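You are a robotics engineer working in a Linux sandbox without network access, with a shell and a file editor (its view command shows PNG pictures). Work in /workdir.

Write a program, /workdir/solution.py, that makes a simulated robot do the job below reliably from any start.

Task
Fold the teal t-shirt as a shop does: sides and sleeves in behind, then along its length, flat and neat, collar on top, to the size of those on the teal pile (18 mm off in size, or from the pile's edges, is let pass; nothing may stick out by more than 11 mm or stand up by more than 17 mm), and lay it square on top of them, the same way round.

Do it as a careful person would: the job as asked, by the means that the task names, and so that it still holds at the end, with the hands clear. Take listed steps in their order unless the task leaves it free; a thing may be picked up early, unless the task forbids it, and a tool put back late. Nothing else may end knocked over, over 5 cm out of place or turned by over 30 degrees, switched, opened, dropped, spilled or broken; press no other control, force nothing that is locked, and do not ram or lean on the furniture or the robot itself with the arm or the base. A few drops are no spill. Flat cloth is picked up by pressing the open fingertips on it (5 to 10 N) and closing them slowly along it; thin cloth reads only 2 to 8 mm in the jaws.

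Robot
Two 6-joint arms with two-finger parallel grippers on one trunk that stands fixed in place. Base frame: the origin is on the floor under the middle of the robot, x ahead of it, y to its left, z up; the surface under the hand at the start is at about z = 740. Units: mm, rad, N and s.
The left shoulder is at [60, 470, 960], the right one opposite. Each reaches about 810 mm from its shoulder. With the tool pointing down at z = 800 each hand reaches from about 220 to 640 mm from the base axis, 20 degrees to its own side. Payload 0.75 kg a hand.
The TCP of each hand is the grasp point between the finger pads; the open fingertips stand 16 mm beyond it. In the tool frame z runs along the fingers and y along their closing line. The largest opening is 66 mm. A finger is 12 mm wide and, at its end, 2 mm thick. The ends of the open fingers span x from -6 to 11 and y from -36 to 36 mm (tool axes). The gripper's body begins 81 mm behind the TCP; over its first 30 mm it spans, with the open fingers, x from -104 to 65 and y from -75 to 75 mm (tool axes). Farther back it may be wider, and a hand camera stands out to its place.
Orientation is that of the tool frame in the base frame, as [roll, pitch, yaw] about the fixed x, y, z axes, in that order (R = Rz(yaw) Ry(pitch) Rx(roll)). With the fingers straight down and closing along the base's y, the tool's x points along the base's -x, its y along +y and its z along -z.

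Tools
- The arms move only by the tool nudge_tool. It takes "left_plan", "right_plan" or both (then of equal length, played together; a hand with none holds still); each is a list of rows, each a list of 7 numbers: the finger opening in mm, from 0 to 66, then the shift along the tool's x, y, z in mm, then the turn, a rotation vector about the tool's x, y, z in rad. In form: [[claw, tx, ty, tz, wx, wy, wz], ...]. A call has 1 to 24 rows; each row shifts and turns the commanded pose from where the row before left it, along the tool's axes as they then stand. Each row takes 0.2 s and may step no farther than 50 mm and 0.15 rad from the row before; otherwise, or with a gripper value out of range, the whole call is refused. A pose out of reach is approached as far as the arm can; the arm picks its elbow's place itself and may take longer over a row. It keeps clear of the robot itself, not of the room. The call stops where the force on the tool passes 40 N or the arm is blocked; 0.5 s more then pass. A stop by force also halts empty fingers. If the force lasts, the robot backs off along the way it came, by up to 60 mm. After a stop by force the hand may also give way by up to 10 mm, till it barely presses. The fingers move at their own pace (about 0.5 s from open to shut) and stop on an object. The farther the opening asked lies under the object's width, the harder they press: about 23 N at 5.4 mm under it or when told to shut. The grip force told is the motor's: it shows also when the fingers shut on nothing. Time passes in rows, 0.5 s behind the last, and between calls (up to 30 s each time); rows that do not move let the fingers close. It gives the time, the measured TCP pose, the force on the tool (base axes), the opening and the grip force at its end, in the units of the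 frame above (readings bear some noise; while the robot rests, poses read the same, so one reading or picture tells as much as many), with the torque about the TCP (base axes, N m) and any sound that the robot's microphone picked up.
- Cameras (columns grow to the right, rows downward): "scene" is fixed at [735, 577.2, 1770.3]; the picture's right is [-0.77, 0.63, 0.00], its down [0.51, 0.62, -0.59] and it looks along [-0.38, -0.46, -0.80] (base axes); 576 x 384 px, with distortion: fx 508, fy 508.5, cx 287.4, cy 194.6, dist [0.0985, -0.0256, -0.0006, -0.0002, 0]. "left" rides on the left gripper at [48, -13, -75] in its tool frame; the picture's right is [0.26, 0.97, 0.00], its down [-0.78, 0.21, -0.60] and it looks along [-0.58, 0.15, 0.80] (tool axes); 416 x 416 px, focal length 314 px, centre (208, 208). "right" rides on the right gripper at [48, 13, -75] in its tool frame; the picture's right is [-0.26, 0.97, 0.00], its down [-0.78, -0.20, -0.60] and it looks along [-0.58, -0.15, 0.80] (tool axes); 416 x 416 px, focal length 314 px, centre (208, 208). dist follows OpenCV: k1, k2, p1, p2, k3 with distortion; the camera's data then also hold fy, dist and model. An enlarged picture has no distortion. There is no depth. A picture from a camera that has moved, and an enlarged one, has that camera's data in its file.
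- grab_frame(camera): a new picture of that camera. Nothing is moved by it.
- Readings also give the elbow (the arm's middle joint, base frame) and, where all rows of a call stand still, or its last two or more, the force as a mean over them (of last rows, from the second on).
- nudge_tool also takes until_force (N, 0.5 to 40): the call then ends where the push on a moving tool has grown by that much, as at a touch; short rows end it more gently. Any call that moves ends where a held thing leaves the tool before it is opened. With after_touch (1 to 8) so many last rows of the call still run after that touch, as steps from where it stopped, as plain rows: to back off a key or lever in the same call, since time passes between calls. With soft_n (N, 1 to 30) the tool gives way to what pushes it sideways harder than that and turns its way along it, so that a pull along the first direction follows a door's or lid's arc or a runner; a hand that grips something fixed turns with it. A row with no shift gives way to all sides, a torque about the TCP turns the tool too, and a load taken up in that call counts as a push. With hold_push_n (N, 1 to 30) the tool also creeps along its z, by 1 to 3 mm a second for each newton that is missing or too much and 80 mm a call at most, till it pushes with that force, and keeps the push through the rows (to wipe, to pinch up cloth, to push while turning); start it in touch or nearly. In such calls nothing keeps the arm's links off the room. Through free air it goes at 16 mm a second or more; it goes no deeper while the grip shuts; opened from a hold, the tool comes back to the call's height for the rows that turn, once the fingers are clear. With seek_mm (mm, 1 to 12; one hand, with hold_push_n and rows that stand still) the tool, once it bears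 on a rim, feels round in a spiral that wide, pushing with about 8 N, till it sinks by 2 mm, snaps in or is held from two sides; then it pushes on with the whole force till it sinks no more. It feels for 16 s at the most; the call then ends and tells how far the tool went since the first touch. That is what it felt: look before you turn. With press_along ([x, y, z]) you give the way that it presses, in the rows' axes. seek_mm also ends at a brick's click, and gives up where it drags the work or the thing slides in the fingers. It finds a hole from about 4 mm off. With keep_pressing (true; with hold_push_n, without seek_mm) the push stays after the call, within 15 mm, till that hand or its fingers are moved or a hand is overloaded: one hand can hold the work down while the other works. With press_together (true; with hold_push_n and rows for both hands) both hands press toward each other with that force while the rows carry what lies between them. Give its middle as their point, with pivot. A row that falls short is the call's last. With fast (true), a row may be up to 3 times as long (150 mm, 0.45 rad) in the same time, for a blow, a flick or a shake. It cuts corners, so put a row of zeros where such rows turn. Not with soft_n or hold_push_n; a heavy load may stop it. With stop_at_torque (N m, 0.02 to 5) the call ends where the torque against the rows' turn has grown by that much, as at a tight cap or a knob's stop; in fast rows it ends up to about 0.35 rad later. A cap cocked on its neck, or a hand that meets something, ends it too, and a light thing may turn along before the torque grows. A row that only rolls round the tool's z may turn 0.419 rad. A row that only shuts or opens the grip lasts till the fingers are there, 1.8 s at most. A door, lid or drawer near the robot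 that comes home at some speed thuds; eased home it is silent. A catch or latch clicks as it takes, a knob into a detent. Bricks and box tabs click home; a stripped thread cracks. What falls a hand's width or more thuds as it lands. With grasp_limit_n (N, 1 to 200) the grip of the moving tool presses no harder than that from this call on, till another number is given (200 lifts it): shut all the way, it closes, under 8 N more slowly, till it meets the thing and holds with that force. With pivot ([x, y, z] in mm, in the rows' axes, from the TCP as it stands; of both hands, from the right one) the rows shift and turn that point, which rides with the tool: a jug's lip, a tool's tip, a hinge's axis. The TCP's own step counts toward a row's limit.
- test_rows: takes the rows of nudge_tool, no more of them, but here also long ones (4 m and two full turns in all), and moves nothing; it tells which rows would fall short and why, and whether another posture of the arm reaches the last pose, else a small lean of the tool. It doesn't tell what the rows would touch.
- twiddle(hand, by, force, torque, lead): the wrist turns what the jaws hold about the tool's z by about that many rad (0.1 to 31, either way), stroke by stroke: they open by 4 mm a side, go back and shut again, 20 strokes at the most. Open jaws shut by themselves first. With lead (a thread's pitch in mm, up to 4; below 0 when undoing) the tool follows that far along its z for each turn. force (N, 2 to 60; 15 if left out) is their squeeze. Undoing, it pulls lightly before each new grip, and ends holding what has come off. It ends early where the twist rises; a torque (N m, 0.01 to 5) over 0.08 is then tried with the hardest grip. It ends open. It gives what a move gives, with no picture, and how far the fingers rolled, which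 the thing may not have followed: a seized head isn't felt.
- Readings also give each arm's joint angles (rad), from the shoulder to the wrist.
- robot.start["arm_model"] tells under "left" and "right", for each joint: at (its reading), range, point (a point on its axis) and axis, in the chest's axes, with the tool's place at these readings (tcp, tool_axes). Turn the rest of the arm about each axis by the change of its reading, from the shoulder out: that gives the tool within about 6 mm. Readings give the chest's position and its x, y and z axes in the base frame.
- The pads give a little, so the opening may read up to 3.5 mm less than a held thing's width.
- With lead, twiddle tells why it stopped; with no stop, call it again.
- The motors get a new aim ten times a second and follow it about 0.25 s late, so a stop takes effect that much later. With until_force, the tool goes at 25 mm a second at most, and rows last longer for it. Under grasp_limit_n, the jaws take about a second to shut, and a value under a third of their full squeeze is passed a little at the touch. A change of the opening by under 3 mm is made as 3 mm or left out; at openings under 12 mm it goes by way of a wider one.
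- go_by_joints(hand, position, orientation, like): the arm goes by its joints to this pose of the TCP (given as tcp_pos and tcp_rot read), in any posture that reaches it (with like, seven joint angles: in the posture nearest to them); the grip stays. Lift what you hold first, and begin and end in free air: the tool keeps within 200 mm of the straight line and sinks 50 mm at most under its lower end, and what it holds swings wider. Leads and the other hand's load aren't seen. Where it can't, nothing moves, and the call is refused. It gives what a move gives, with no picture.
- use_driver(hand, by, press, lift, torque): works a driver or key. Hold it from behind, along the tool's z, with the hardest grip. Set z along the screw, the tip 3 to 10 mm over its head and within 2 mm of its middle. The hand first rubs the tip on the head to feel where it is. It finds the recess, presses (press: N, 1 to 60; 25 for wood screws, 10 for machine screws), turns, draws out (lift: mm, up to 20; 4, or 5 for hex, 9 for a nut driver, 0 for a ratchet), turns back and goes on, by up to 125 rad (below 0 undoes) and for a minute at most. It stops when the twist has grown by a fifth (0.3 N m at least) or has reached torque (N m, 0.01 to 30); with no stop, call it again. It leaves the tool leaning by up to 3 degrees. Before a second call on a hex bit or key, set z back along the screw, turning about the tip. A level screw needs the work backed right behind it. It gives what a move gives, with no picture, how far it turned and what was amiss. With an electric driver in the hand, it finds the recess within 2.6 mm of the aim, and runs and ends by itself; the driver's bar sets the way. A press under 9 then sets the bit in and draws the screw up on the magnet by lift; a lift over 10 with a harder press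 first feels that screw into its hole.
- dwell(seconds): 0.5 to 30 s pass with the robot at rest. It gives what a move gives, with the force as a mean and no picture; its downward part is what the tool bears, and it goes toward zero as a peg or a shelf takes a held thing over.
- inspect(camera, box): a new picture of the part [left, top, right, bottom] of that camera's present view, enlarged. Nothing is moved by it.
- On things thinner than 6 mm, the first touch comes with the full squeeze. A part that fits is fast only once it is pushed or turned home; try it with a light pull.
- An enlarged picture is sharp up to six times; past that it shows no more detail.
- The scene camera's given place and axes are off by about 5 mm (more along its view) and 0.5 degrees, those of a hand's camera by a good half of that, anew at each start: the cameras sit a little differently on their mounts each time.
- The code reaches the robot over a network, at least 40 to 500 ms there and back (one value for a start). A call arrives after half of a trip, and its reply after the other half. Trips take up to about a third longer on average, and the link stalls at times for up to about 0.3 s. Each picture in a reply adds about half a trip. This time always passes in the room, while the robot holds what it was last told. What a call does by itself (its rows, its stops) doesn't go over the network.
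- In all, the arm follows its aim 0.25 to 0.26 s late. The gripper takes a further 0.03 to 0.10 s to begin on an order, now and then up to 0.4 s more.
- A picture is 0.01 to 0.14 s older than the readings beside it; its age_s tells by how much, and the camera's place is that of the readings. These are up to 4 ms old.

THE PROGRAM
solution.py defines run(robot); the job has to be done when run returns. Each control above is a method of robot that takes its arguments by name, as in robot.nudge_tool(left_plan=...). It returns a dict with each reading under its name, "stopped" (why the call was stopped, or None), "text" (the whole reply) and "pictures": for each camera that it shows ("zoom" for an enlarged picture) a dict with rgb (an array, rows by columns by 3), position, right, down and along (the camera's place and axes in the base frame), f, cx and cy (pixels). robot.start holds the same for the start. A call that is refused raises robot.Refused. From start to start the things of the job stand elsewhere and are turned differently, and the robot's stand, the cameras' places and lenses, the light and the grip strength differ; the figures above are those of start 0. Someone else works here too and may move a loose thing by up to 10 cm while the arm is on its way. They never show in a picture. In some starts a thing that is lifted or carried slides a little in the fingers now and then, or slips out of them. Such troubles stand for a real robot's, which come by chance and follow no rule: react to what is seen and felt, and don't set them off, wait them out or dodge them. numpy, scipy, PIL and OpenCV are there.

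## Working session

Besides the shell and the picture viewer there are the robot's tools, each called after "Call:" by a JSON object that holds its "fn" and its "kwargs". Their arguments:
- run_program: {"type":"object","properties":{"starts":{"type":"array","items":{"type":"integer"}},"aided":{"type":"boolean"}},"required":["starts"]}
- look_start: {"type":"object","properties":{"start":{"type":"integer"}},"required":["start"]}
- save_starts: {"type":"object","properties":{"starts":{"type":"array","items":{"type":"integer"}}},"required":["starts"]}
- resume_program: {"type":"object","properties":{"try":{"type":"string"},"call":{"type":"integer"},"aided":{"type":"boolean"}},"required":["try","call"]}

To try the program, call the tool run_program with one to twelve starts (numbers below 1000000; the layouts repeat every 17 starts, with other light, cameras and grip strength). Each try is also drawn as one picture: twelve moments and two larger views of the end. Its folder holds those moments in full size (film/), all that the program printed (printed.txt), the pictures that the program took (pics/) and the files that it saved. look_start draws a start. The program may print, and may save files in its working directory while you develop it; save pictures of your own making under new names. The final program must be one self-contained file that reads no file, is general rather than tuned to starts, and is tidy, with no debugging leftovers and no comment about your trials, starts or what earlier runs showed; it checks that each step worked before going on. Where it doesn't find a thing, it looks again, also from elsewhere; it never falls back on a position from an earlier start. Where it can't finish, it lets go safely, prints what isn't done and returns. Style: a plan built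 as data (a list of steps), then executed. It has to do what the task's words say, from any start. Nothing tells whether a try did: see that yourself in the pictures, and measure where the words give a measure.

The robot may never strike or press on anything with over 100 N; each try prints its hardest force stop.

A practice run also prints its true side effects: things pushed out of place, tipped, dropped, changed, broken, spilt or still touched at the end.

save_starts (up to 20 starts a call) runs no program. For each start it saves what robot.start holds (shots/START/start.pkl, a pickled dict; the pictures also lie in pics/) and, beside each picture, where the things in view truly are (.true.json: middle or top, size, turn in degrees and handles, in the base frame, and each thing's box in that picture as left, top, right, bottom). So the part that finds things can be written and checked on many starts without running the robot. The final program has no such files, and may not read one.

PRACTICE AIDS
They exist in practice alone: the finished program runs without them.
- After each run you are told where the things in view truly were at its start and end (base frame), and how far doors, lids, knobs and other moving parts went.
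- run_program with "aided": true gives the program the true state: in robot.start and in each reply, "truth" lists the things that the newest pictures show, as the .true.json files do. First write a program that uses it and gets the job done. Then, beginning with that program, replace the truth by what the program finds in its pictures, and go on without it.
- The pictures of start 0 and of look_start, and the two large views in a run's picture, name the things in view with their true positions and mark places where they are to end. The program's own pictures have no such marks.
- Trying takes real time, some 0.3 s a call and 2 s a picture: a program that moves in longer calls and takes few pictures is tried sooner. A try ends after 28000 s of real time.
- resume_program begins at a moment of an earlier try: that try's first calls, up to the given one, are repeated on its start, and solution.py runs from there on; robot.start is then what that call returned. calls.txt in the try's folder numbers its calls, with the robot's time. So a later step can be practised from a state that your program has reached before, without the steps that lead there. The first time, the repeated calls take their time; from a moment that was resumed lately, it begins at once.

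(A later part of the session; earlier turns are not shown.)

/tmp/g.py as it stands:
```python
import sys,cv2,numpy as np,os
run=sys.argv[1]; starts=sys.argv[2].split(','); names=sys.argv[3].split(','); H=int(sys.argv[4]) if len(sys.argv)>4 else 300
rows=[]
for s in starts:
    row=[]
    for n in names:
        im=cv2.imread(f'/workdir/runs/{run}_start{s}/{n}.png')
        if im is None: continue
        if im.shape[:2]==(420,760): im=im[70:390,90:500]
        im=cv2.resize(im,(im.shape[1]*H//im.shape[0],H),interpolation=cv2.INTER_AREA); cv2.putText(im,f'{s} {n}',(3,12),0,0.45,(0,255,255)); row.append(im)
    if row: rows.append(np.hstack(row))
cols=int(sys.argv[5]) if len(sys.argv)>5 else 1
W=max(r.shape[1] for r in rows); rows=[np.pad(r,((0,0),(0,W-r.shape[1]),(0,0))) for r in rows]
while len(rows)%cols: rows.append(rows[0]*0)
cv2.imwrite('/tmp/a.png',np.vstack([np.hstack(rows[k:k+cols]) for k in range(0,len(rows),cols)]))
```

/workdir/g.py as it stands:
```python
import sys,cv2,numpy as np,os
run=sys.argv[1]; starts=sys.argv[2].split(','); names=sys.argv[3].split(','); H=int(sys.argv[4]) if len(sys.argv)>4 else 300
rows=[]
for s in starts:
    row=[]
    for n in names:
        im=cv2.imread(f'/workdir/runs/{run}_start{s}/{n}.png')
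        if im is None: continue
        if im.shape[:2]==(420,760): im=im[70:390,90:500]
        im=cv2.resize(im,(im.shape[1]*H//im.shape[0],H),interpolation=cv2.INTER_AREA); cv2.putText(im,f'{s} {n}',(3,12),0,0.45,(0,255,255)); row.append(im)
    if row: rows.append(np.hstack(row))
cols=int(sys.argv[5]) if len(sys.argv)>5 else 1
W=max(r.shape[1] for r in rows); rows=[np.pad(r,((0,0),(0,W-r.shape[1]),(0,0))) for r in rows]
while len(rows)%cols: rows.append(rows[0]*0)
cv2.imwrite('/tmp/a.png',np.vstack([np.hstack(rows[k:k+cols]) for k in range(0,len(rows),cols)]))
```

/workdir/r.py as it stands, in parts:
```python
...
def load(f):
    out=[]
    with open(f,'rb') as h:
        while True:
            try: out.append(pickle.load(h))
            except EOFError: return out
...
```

View /tmp/b.png

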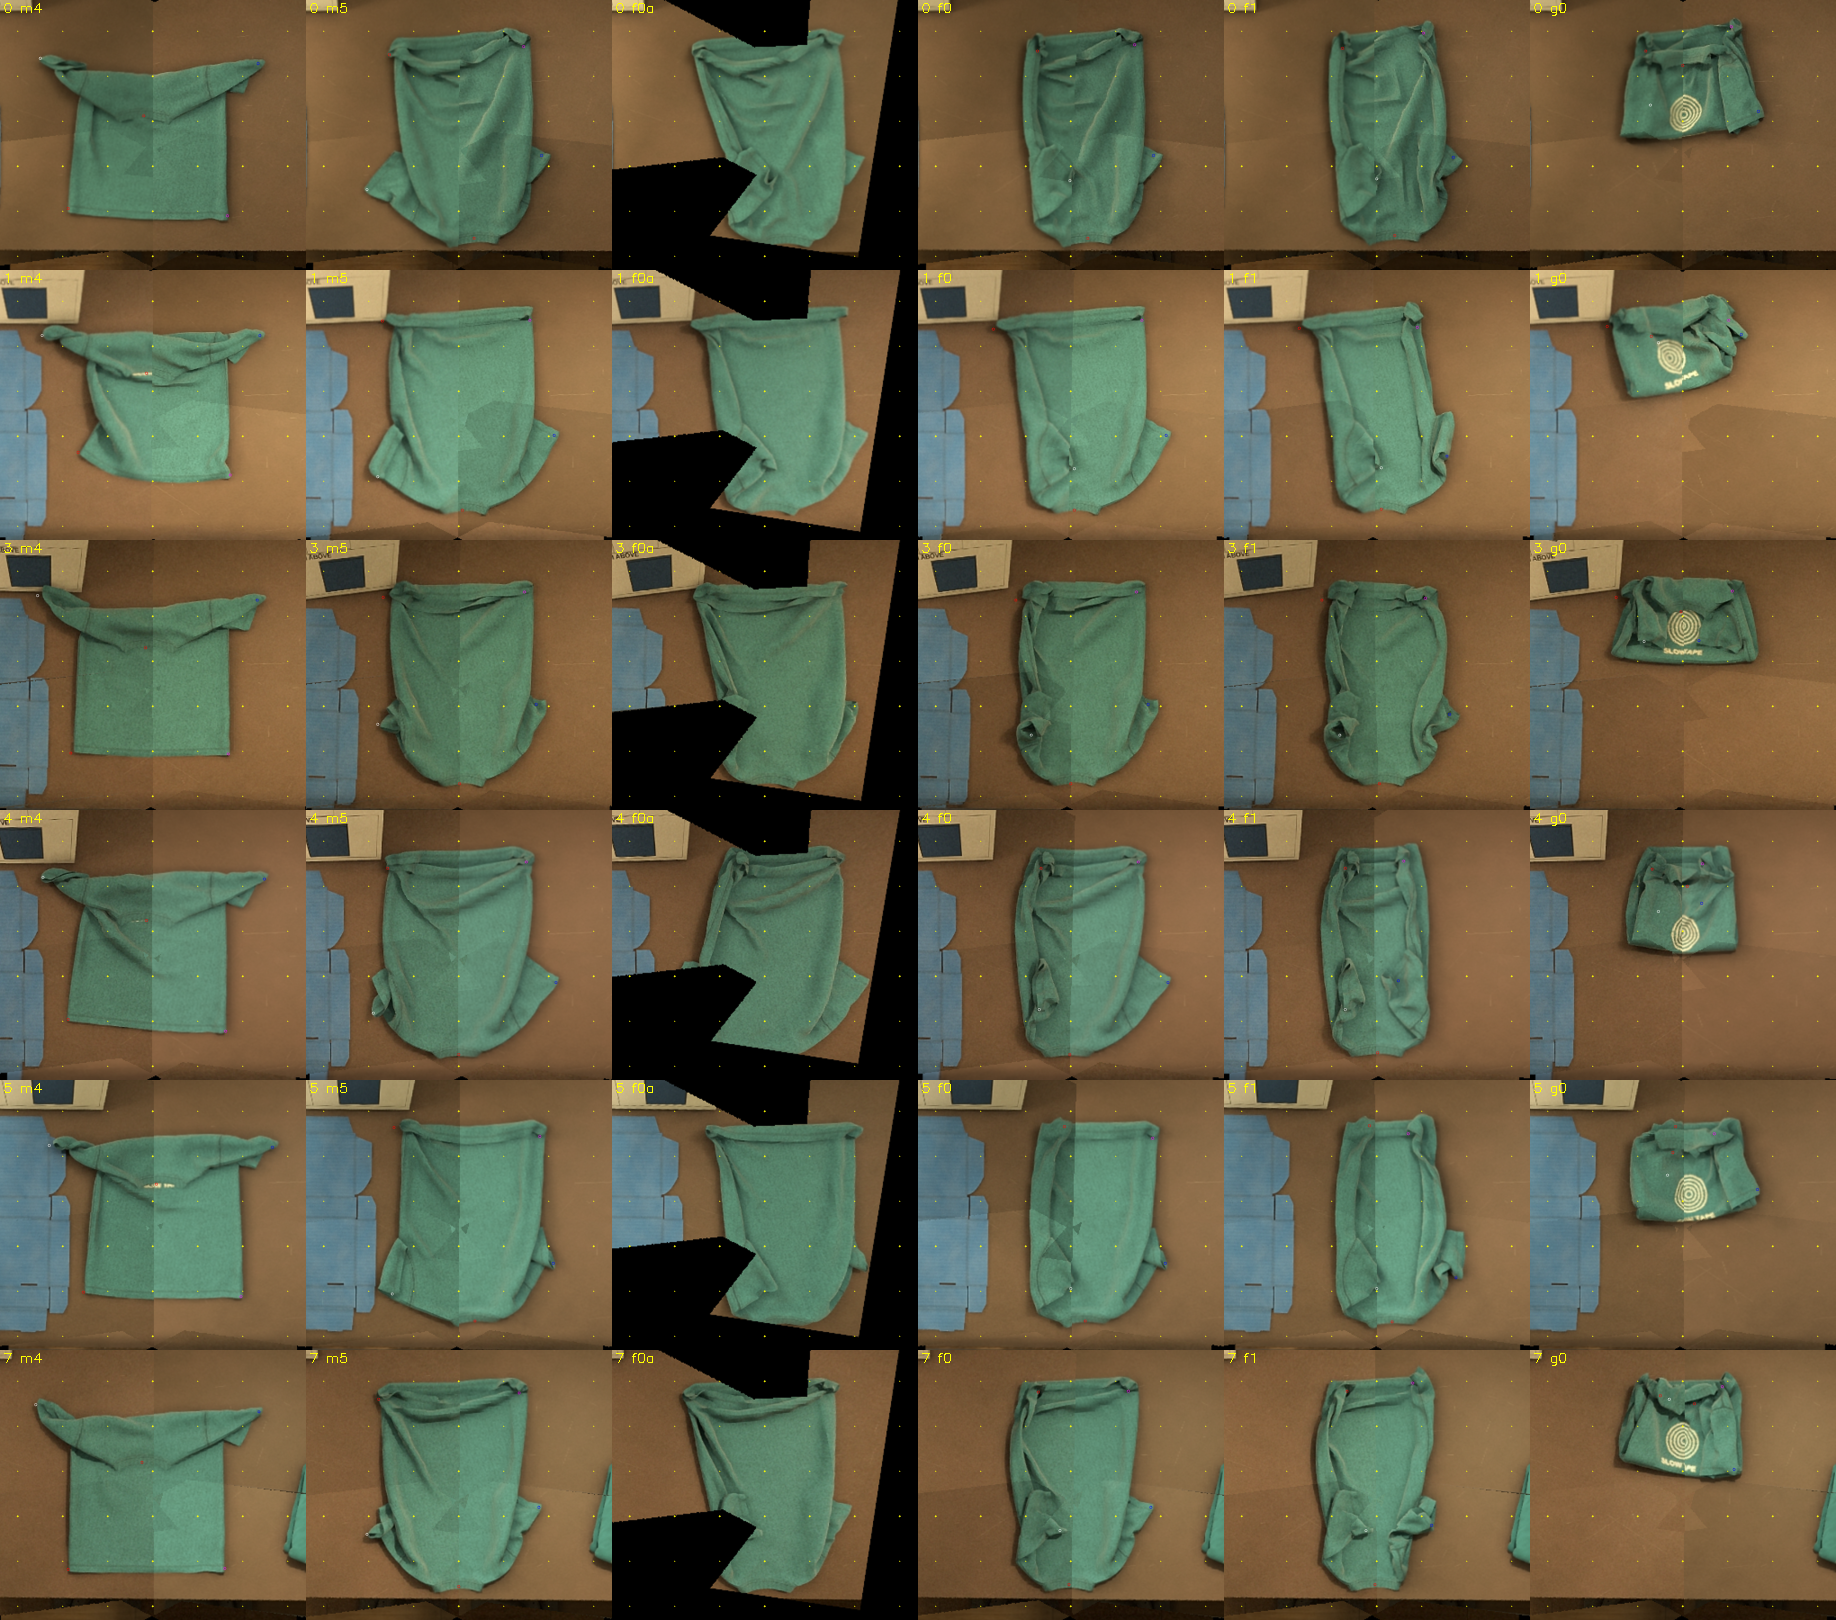

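View /tmp/a.png

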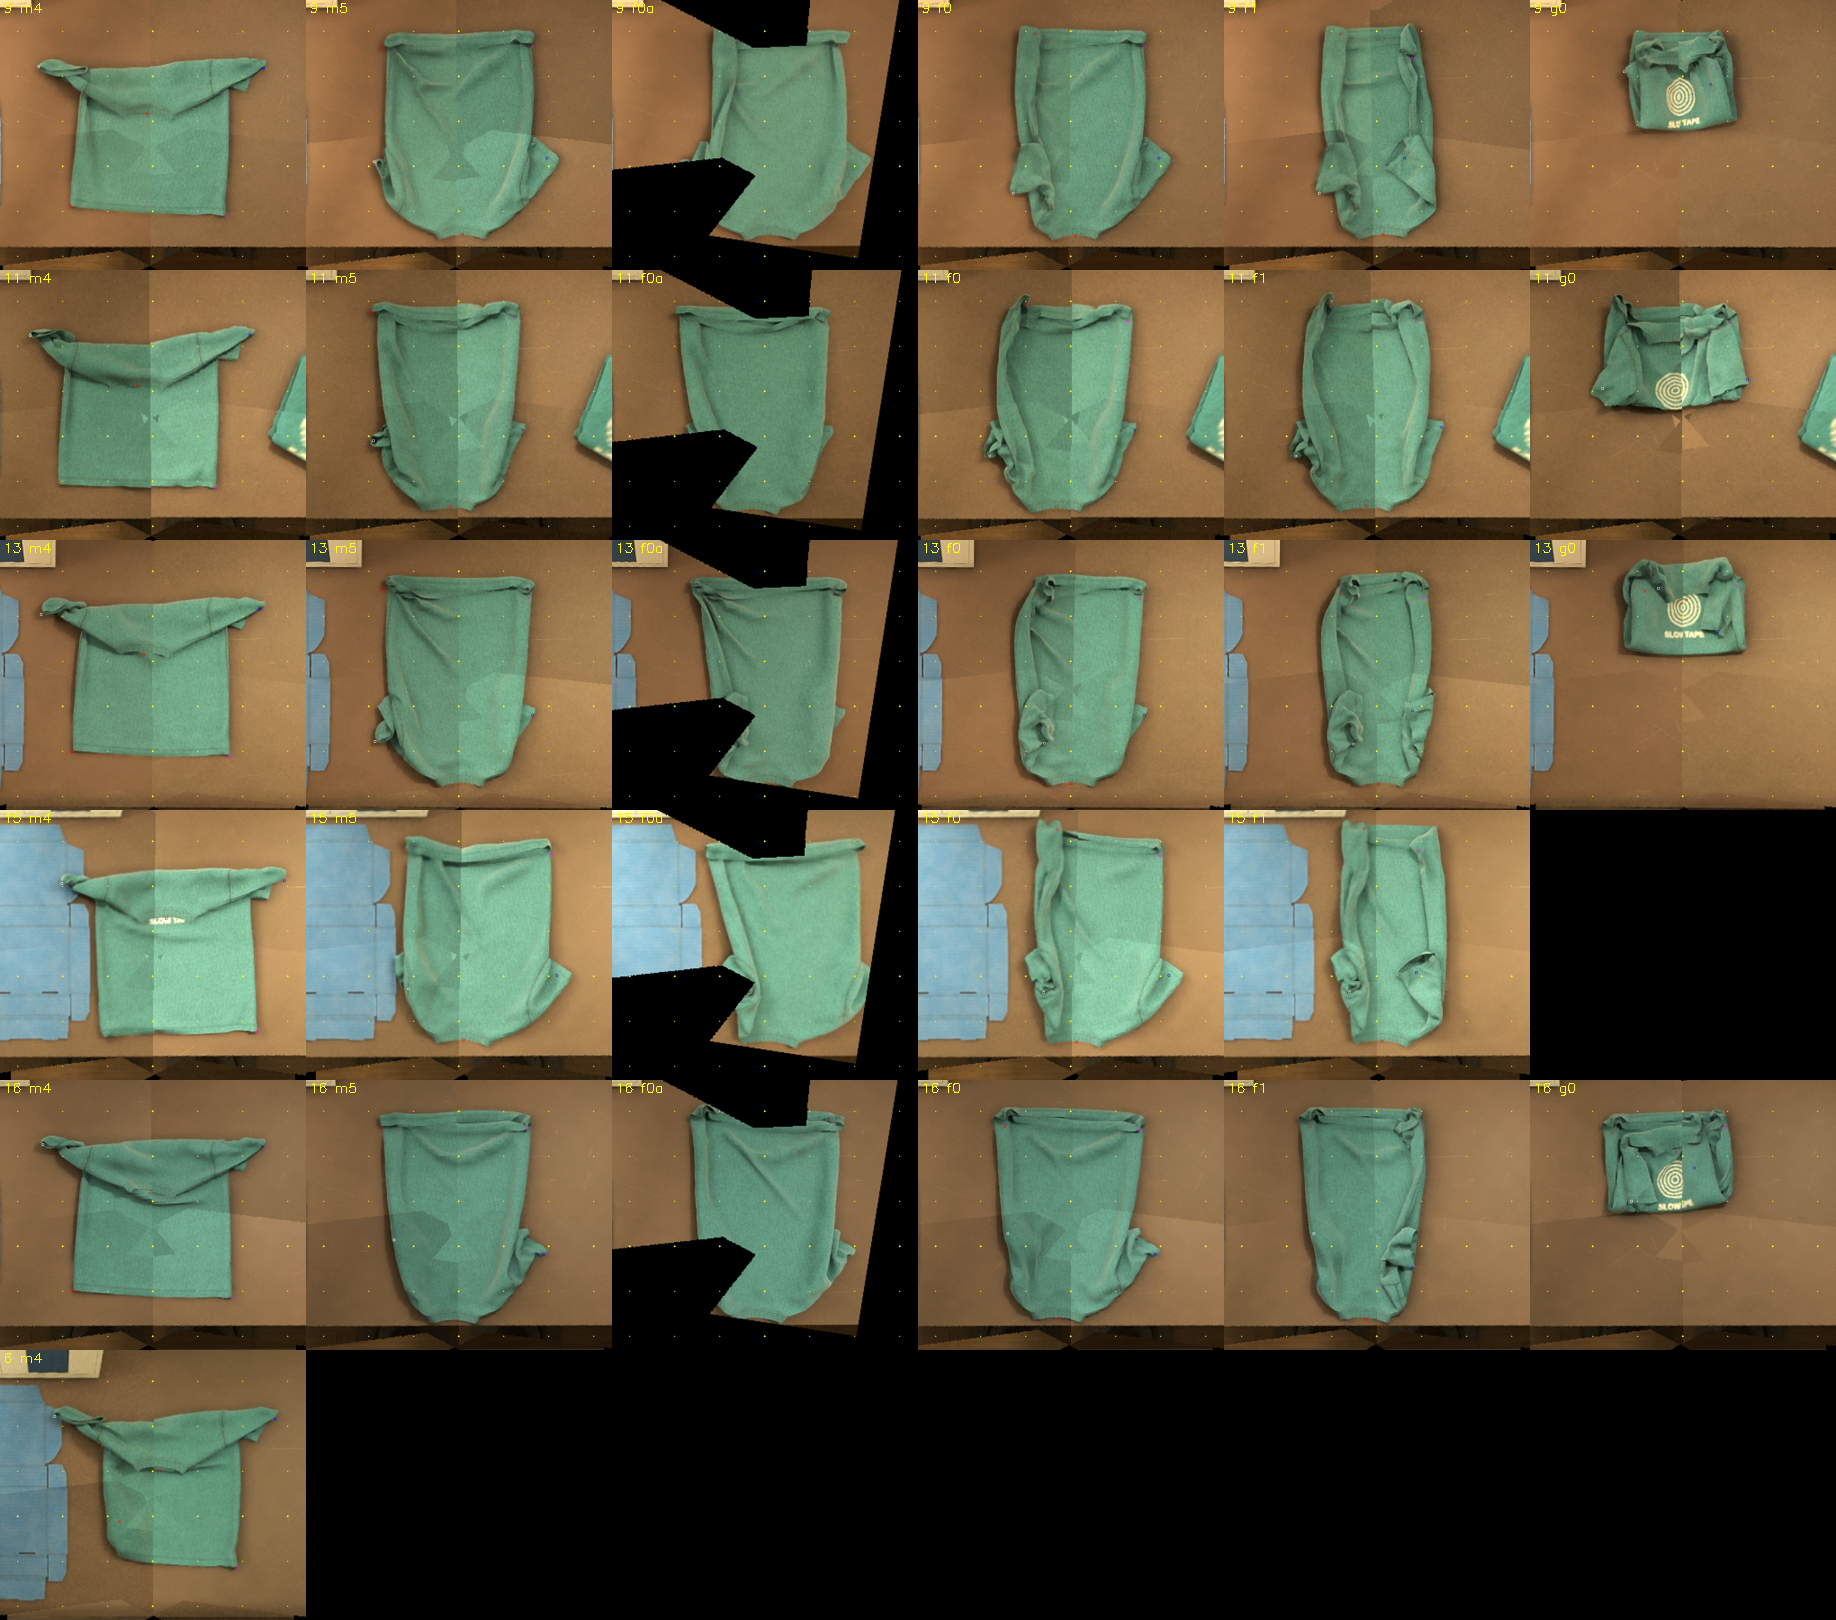

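```bash
cd /workdir; python3 g.py 013 0,1,3,4,5,11,13,16 h0,h1,g1 250 2 2>/dev/null; for s in 1 13; do grep -n "PILE" runs/013_start$s/log.txt; grep -A6 -m1 "PILE" runs/013_start$s/log.txt | cut -c1-160; done; grep -h "PILE" runs/013_start0/log.txt; tail -9 runs/013_start0/log.txt | cut -c1-250; for s in 7 9 15; do echo $s; tail -5 runs/013_start$s/log.txt | cut -c1-250; done
```

```text
30:PILE [ 451. -518.] [0.85 0.52] 234.311279296875 219.3568878173828
40:PILE [ 458. -530.] [0.86 0.51] 233.9771728515625 212.19178771972656
PILE [ 451. -518.] [0.85 0.52] 234.311279296875 219.3568878173828
 t 43.9   | r [ 377. -387.  774.] [0.01 0.01 0.55] err [5. 3. 6.] F [0.6, -0.5, 1.6] gap 0.0
 t 47.4   | r [ 404. -436.  769.] [-0.    0.02  0.55] err [-2. 10.  1.] F [-3.2, 1.7, 3.0] gap 0.0
 t 49.8   | r [ 368. -388.  951.] [-0.02  0.01  0.56] err [-4.  2. -5.] F [-0.3, -0.8, -0.9] gap 0.0
 t 53.5   | l [ 357.  527. 1107.] [-0.33  0.06 -0.25] err [ 4. -1. -6.] F [3.7, -0.1, 1.3] gap 66.0 | r [ 351. -527. 1110.] [-0.33 -0.06  0.24] err [-2.  1. -3.
  view 16 left
  view 17 right
30:PILE [ 455. -571.] [ 0.94 -0.34] 234.56369018554688 209.2209930419922
40:PILE [ 449. -588.] [ 0.94 -0.33] 234.7490997314453 213.67051696777344
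PILE [ 455. -571.] [ 0.94 -0.34] 234.56369018554688 209.2209930419922
 t 30.9   | r [ 508. -425.  771.] [ 0.    0.02 -0.35] err [2. 5. 3.] F [-0.3, 0.0, 1.0] gap 0.0
 t 34.0   | r [ 482. -479.  761.] [-0.02  0.02 -0.34] err [-1. 12. -7.] F [2.6, 1.6, -0.4] gap 0.0
 t 36.0   | r [ 502. -425.  943.] [-0.03  0.02 -0.34] err [ -3.   5. -12.] F [0.4, -0.5, -1.4] gap 0.0
 t 39.4   | l [ 357.  526. 1108.] [-0.33  0.06 -0.25] err [ 4. -1. -5.] F [2.5, 0.1, 1.2] gap 66.0 | r [ 354. -527. 1105.] [-0.34 -0.06  0.25] err [ 1.  1. -9.]
  view 16 left
  view 17 right
PILE [ 518. -534.] [ 0.99 -0.14] 233.79989624023438 208.8036651611328
 t 295.3   | r [ 578. -561.  805.] [-0.01  0.03 -0.  ] err [ -8.  14. -12.] F [-3.8, 2.0, 1.2] gap 7.0
  view 42 left
 t 297.5   | r [ 414. -584.  799.] [-0.01  0.03 -0.73] err [ -4.  15. -13.] F [2.4, 0.2, -1.5] gap 6.8
 t 298.3   | r [ 410. -598.  809.] [-0.02  0.04 -0.75] err [-12.  17. -16.] F [0.7, 1.0, -3.0] gap 6.8
 t 299.7   | r [ 402. -613.  812.] [-0.01  0.03 -0.75] err [ -5.  12. -13.] F [3.2, -1.1, -1.4] gap 44.5
 t 300.9   | r [ 396. -615.  929.] [-0.02  0.04 -0.74] err [-11.  10. -22.] F [-0.5, -0.9, -1.2] gap 44.5
 t 303.5   | r [ 514. -576. 1182.] [ 0.35  0.74 -1.32] err [ -3.  -0. -20.] F [1.5, -0.3, -1.3] gap 66.0
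  view 43 right
  TRUTH {'centre': [481.0, -460.0, 762.0], 'corners': [[392.0, -301.0, 750.0], [410.0, -622.0, 800.0], [632.0, -605.0, 773.0], [614.0, -359.0, 749.0]], 'top_z': 807.0, 'own_corners': [[575.0, -377.0, 771.0], [627.0, -596.0, 776.0], [418.0, -603.0, 80
7
PACKET -214.55552242978777 5.030682080232355 -136.83214604135372 130.93954816386537
 t 302.4   | l [ 331.  170. 1025.] [ 0.82 -1.48  2.04] err [ 2. -4.  5.] F [1.0, -0.7, 1.2] gap 66.1
TAKE right [ 507. -115.] [ 0.59 -0.81] 0
 t 305.4   | r [ 511. -116.  777.] [-0.    0.01 -0.94] err [ 4. -1.  5.] F [-2.7, -2.2, 1.2] gap 43.8
 t 308.0 stopped in row 5 (right hand): the held thing left the tool; the commanded pose is now the measured one  | r [ 514. -109.  763.] [ 0.02  0.03 -0.94] err [10.  6.  9.] F [-2.5, -2.0, 2.8] gap 13.6
9
PACKET -221.56152835656266 -2.706717576635008 -116.53670749500502 105.9194350700328
 t 302.0   | l [ 332.  177. 1026.] [ 0.81 -1.47  2.04] err [4. 2. 6.] F [0.6, -0.2, 0.7] gap 66.0
TAKE right [ 515. -105.] [ 0.73 -0.68] 0
 t 305.1   | r [ 518. -104.  774.] [-0.02 -0.   -0.77] err [2. 1. 2.] F [-2.9, -2.4, 0.3] gap 44.0
 t 307.7 stopped in row 5 (right hand): the held thing left the tool; the commanded pose is now the measured one  | r [ 521. -100.  763.] [ 0.01  0.01 -0.77] err [8. 6. 6.] F [-2.3, -3.2, 2.7] gap 15.8
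15
 t 269.1   | r [ 302. -127.  762.] [-0.    0.29  0.81] err [ 6. -2. -1.] F [1.2, 1.3, -1.3] gap 3.1
 t 274.7   | l [664.  51. 807.] [ 0.98 -1.11 -0.74] err [ 4.  2. -0.] F [-3.8, 2.7, 2.5] gap 3.2 | r [ 653. -119.  822.] [0.25 0.6  0.81] err [6. 0. 7.] F [-0.8, -0.7, 1.2] gap 2.9
 t 275.7  SHORT | l [665.  51. 808.] [ 0.98 -1.11 -0.74] err [3. 3. 8.] F [-0.5, 1.4, 1.0] gap 3.2 | r [ 654. -120.  817.] [0.25 0.61 0.8 ] err [ 6. -0.  7.] F [0.3, -0.2, 1.2] gap 2.9
 t 276.5  SHORT | l [665.  50. 812.] [ 1.   -1.12 -0.74] err [ 1.  3. 18.] F [-0.2, 1.2, 0.9] gap 3.2 | r [ 655. -120.  813.] [0.26 0.61 0.81] err [ 6. -1.  7.] F [0.5, 0.9, 0.6] gap 2.9
 t 277.6  SHORT | l [664.  51. 812.] [ 1.01 -1.12 -0.74] err [-1.  4. 25.] F [2.0, -1.5, 0.7] gap 3.2 | r [ 657. -121.  809.] [0.27 0.61 0.8 ] err [ 7. -1.  8.] F [1.0, 0.4, 1.2] gap 2.9
```

View /tmp/a.png

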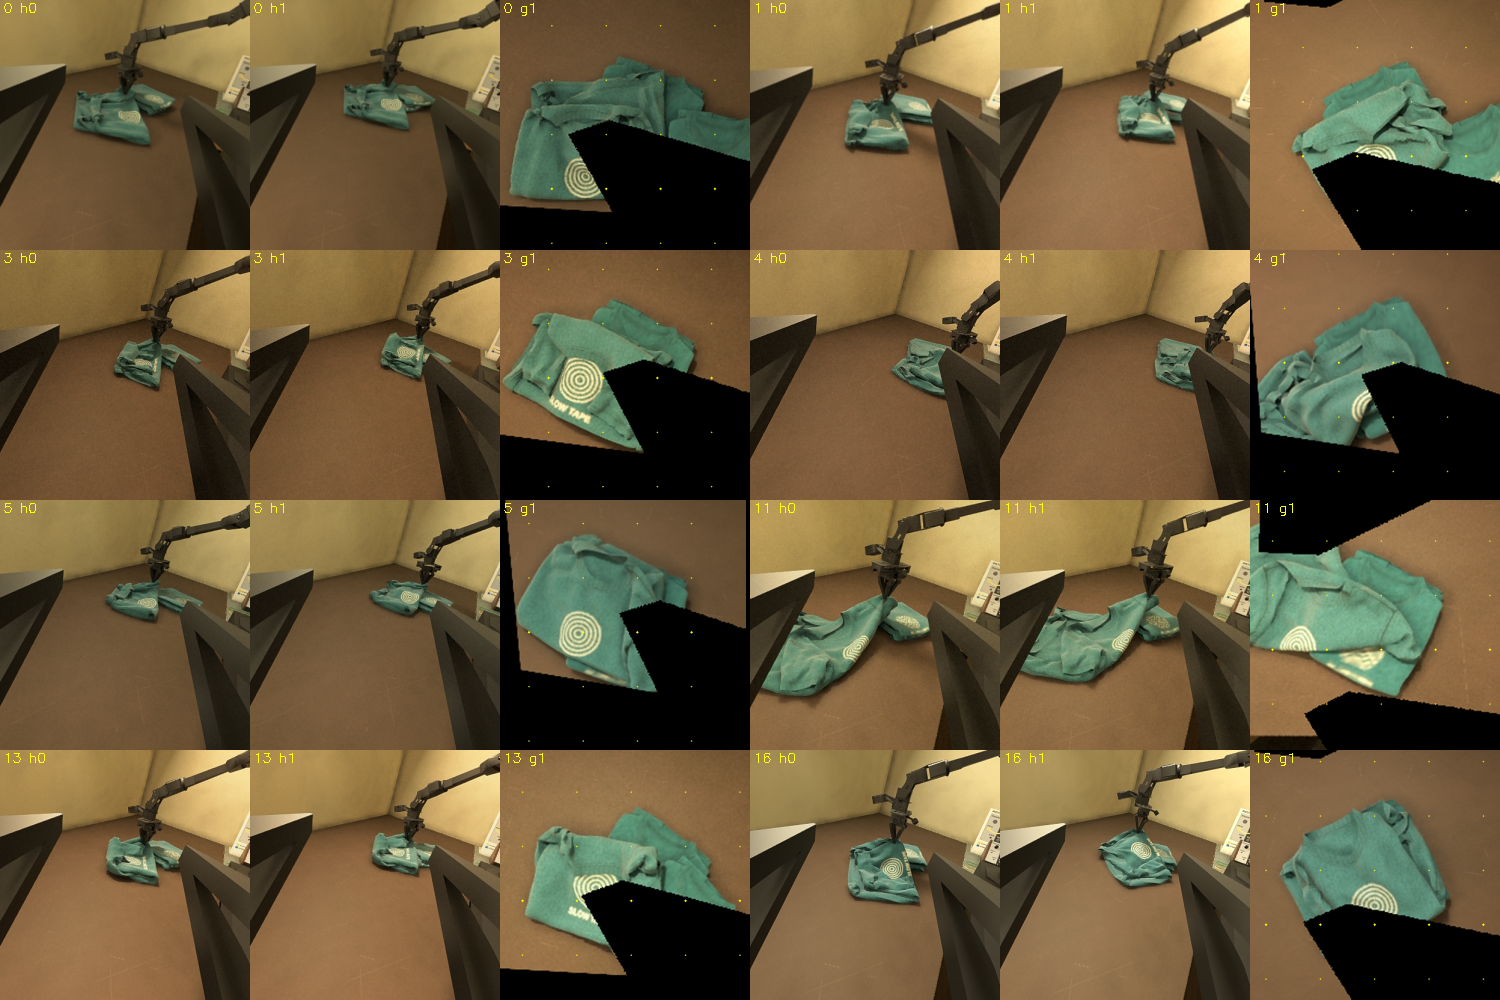

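```bash
cd /workdir; which gcc cc g++ clang tcc as ld rustc go 2>/dev/null; python3 -c "import numba" 2>&1 | tail -1; python3 g.py 012 0,1,4,5,6,7,9,11,13,15,16 m5 340 4; grep -h TRUTH runs/013_start9/log.txt | tail -4 | cut -c1-600; python3 - <<'E'
import json
j=json.load(open('/workdir/shots/0/pics/000_scene.true.json'))
for t in (j if isinstance(j,list) else j['things']):
    if 'teal' in t['name']: print(t)
E
```

```text
ModuleNotFoundError: No module named 'numba'
  TRUTH {'centre': [472.0, -5.0, 747.0], 'corners': [[305.0, 147.0, 750.0], [310.0, -149.0, 750.0], [684.0, -172.0, 760.0], [679.0, 163.0, 746.0]], 'top_z': 771.0, 'own_corners': [[664.0, 169.0, 755.0], [665.0, -165.0, 755.0], [418.0, -197.0, 741.0], [409.0, 188.0, 747.0]], 'lies_open': 0.8, 'neck': [247.0, -9.0, 742.0]}
  TRUTH {'centre': [472.0, -16.0, 747.0], 'corners': [[281.0, -117.0, 751.0], [684.0, -172.0, 760.0], [700.0, 115.0, 756.0], [262.0, 79.0, 753.0]], 'top_z': 777.0, 'own_corners': [[693.0, 80.0, 746.0], [665.0, -165.0, 755.0], [418.0, -197.0, 741.0], [339.0, 127.0, 742.0]], 'lies_open': 0.71, 'neck': [246.0, -11.0, 742.0]}
  TRUTH {'centre': [473.0, -4.0, 749.0], 'corners': [[263.0, 77.0, 754.0], [303.0, -136.0, 753.0], [706.0, -84.0, 753.0], [701.0, 115.0, 756.0]], 'top_z': 780.0, 'own_corners': [[694.0, 80.0, 745.0], [639.0, -78.0, 771.0], [417.0, -63.0, 747.0], [340.0, 127.0, 742.0]], 'lies_open': 0.6, 'neck': [248.0, -14.0, 743.0]}
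  TRUTH {'centre': [588.0, 2.0, 757.0], 'corners': [[487.0, 105.0, 762.0], [499.0, -124.0, 760.0], [693.0, -89.0, 753.0], [694.0, 108.0, 748.0]], 'top_z': 797.0, 'own_corners': [[687.0, 78.0, 745.0], [618.0, -75.0, 760.0], [581.0, -63.0, 762.0], [610.0, 129.0, 753.0]], 'lies_open': 0.28, 'neck': [615.0, 31.0, 772.0]}
{'name': 'teal t-shirt', 'centre': [481.0, 137.0, 766.0], 'corners': [[354.0, 152.0, 745.0], [438.0, 10.0, 769.0], [601.0, 127.0, 743.0], [524.0, 280.0, 748.0]], 'top_z': 820.0, 'own_corners': [[422.0, 136.0, 746.0], [464.0, 170.0, 742.0], [478.0, 102.0, 741.0], [534.0, 273.0, 747.0]], 'lies_open': 0.2, 'neck': [533.0, 158.0, 742.0], 'box': [203, 231, 299, 346]}
```

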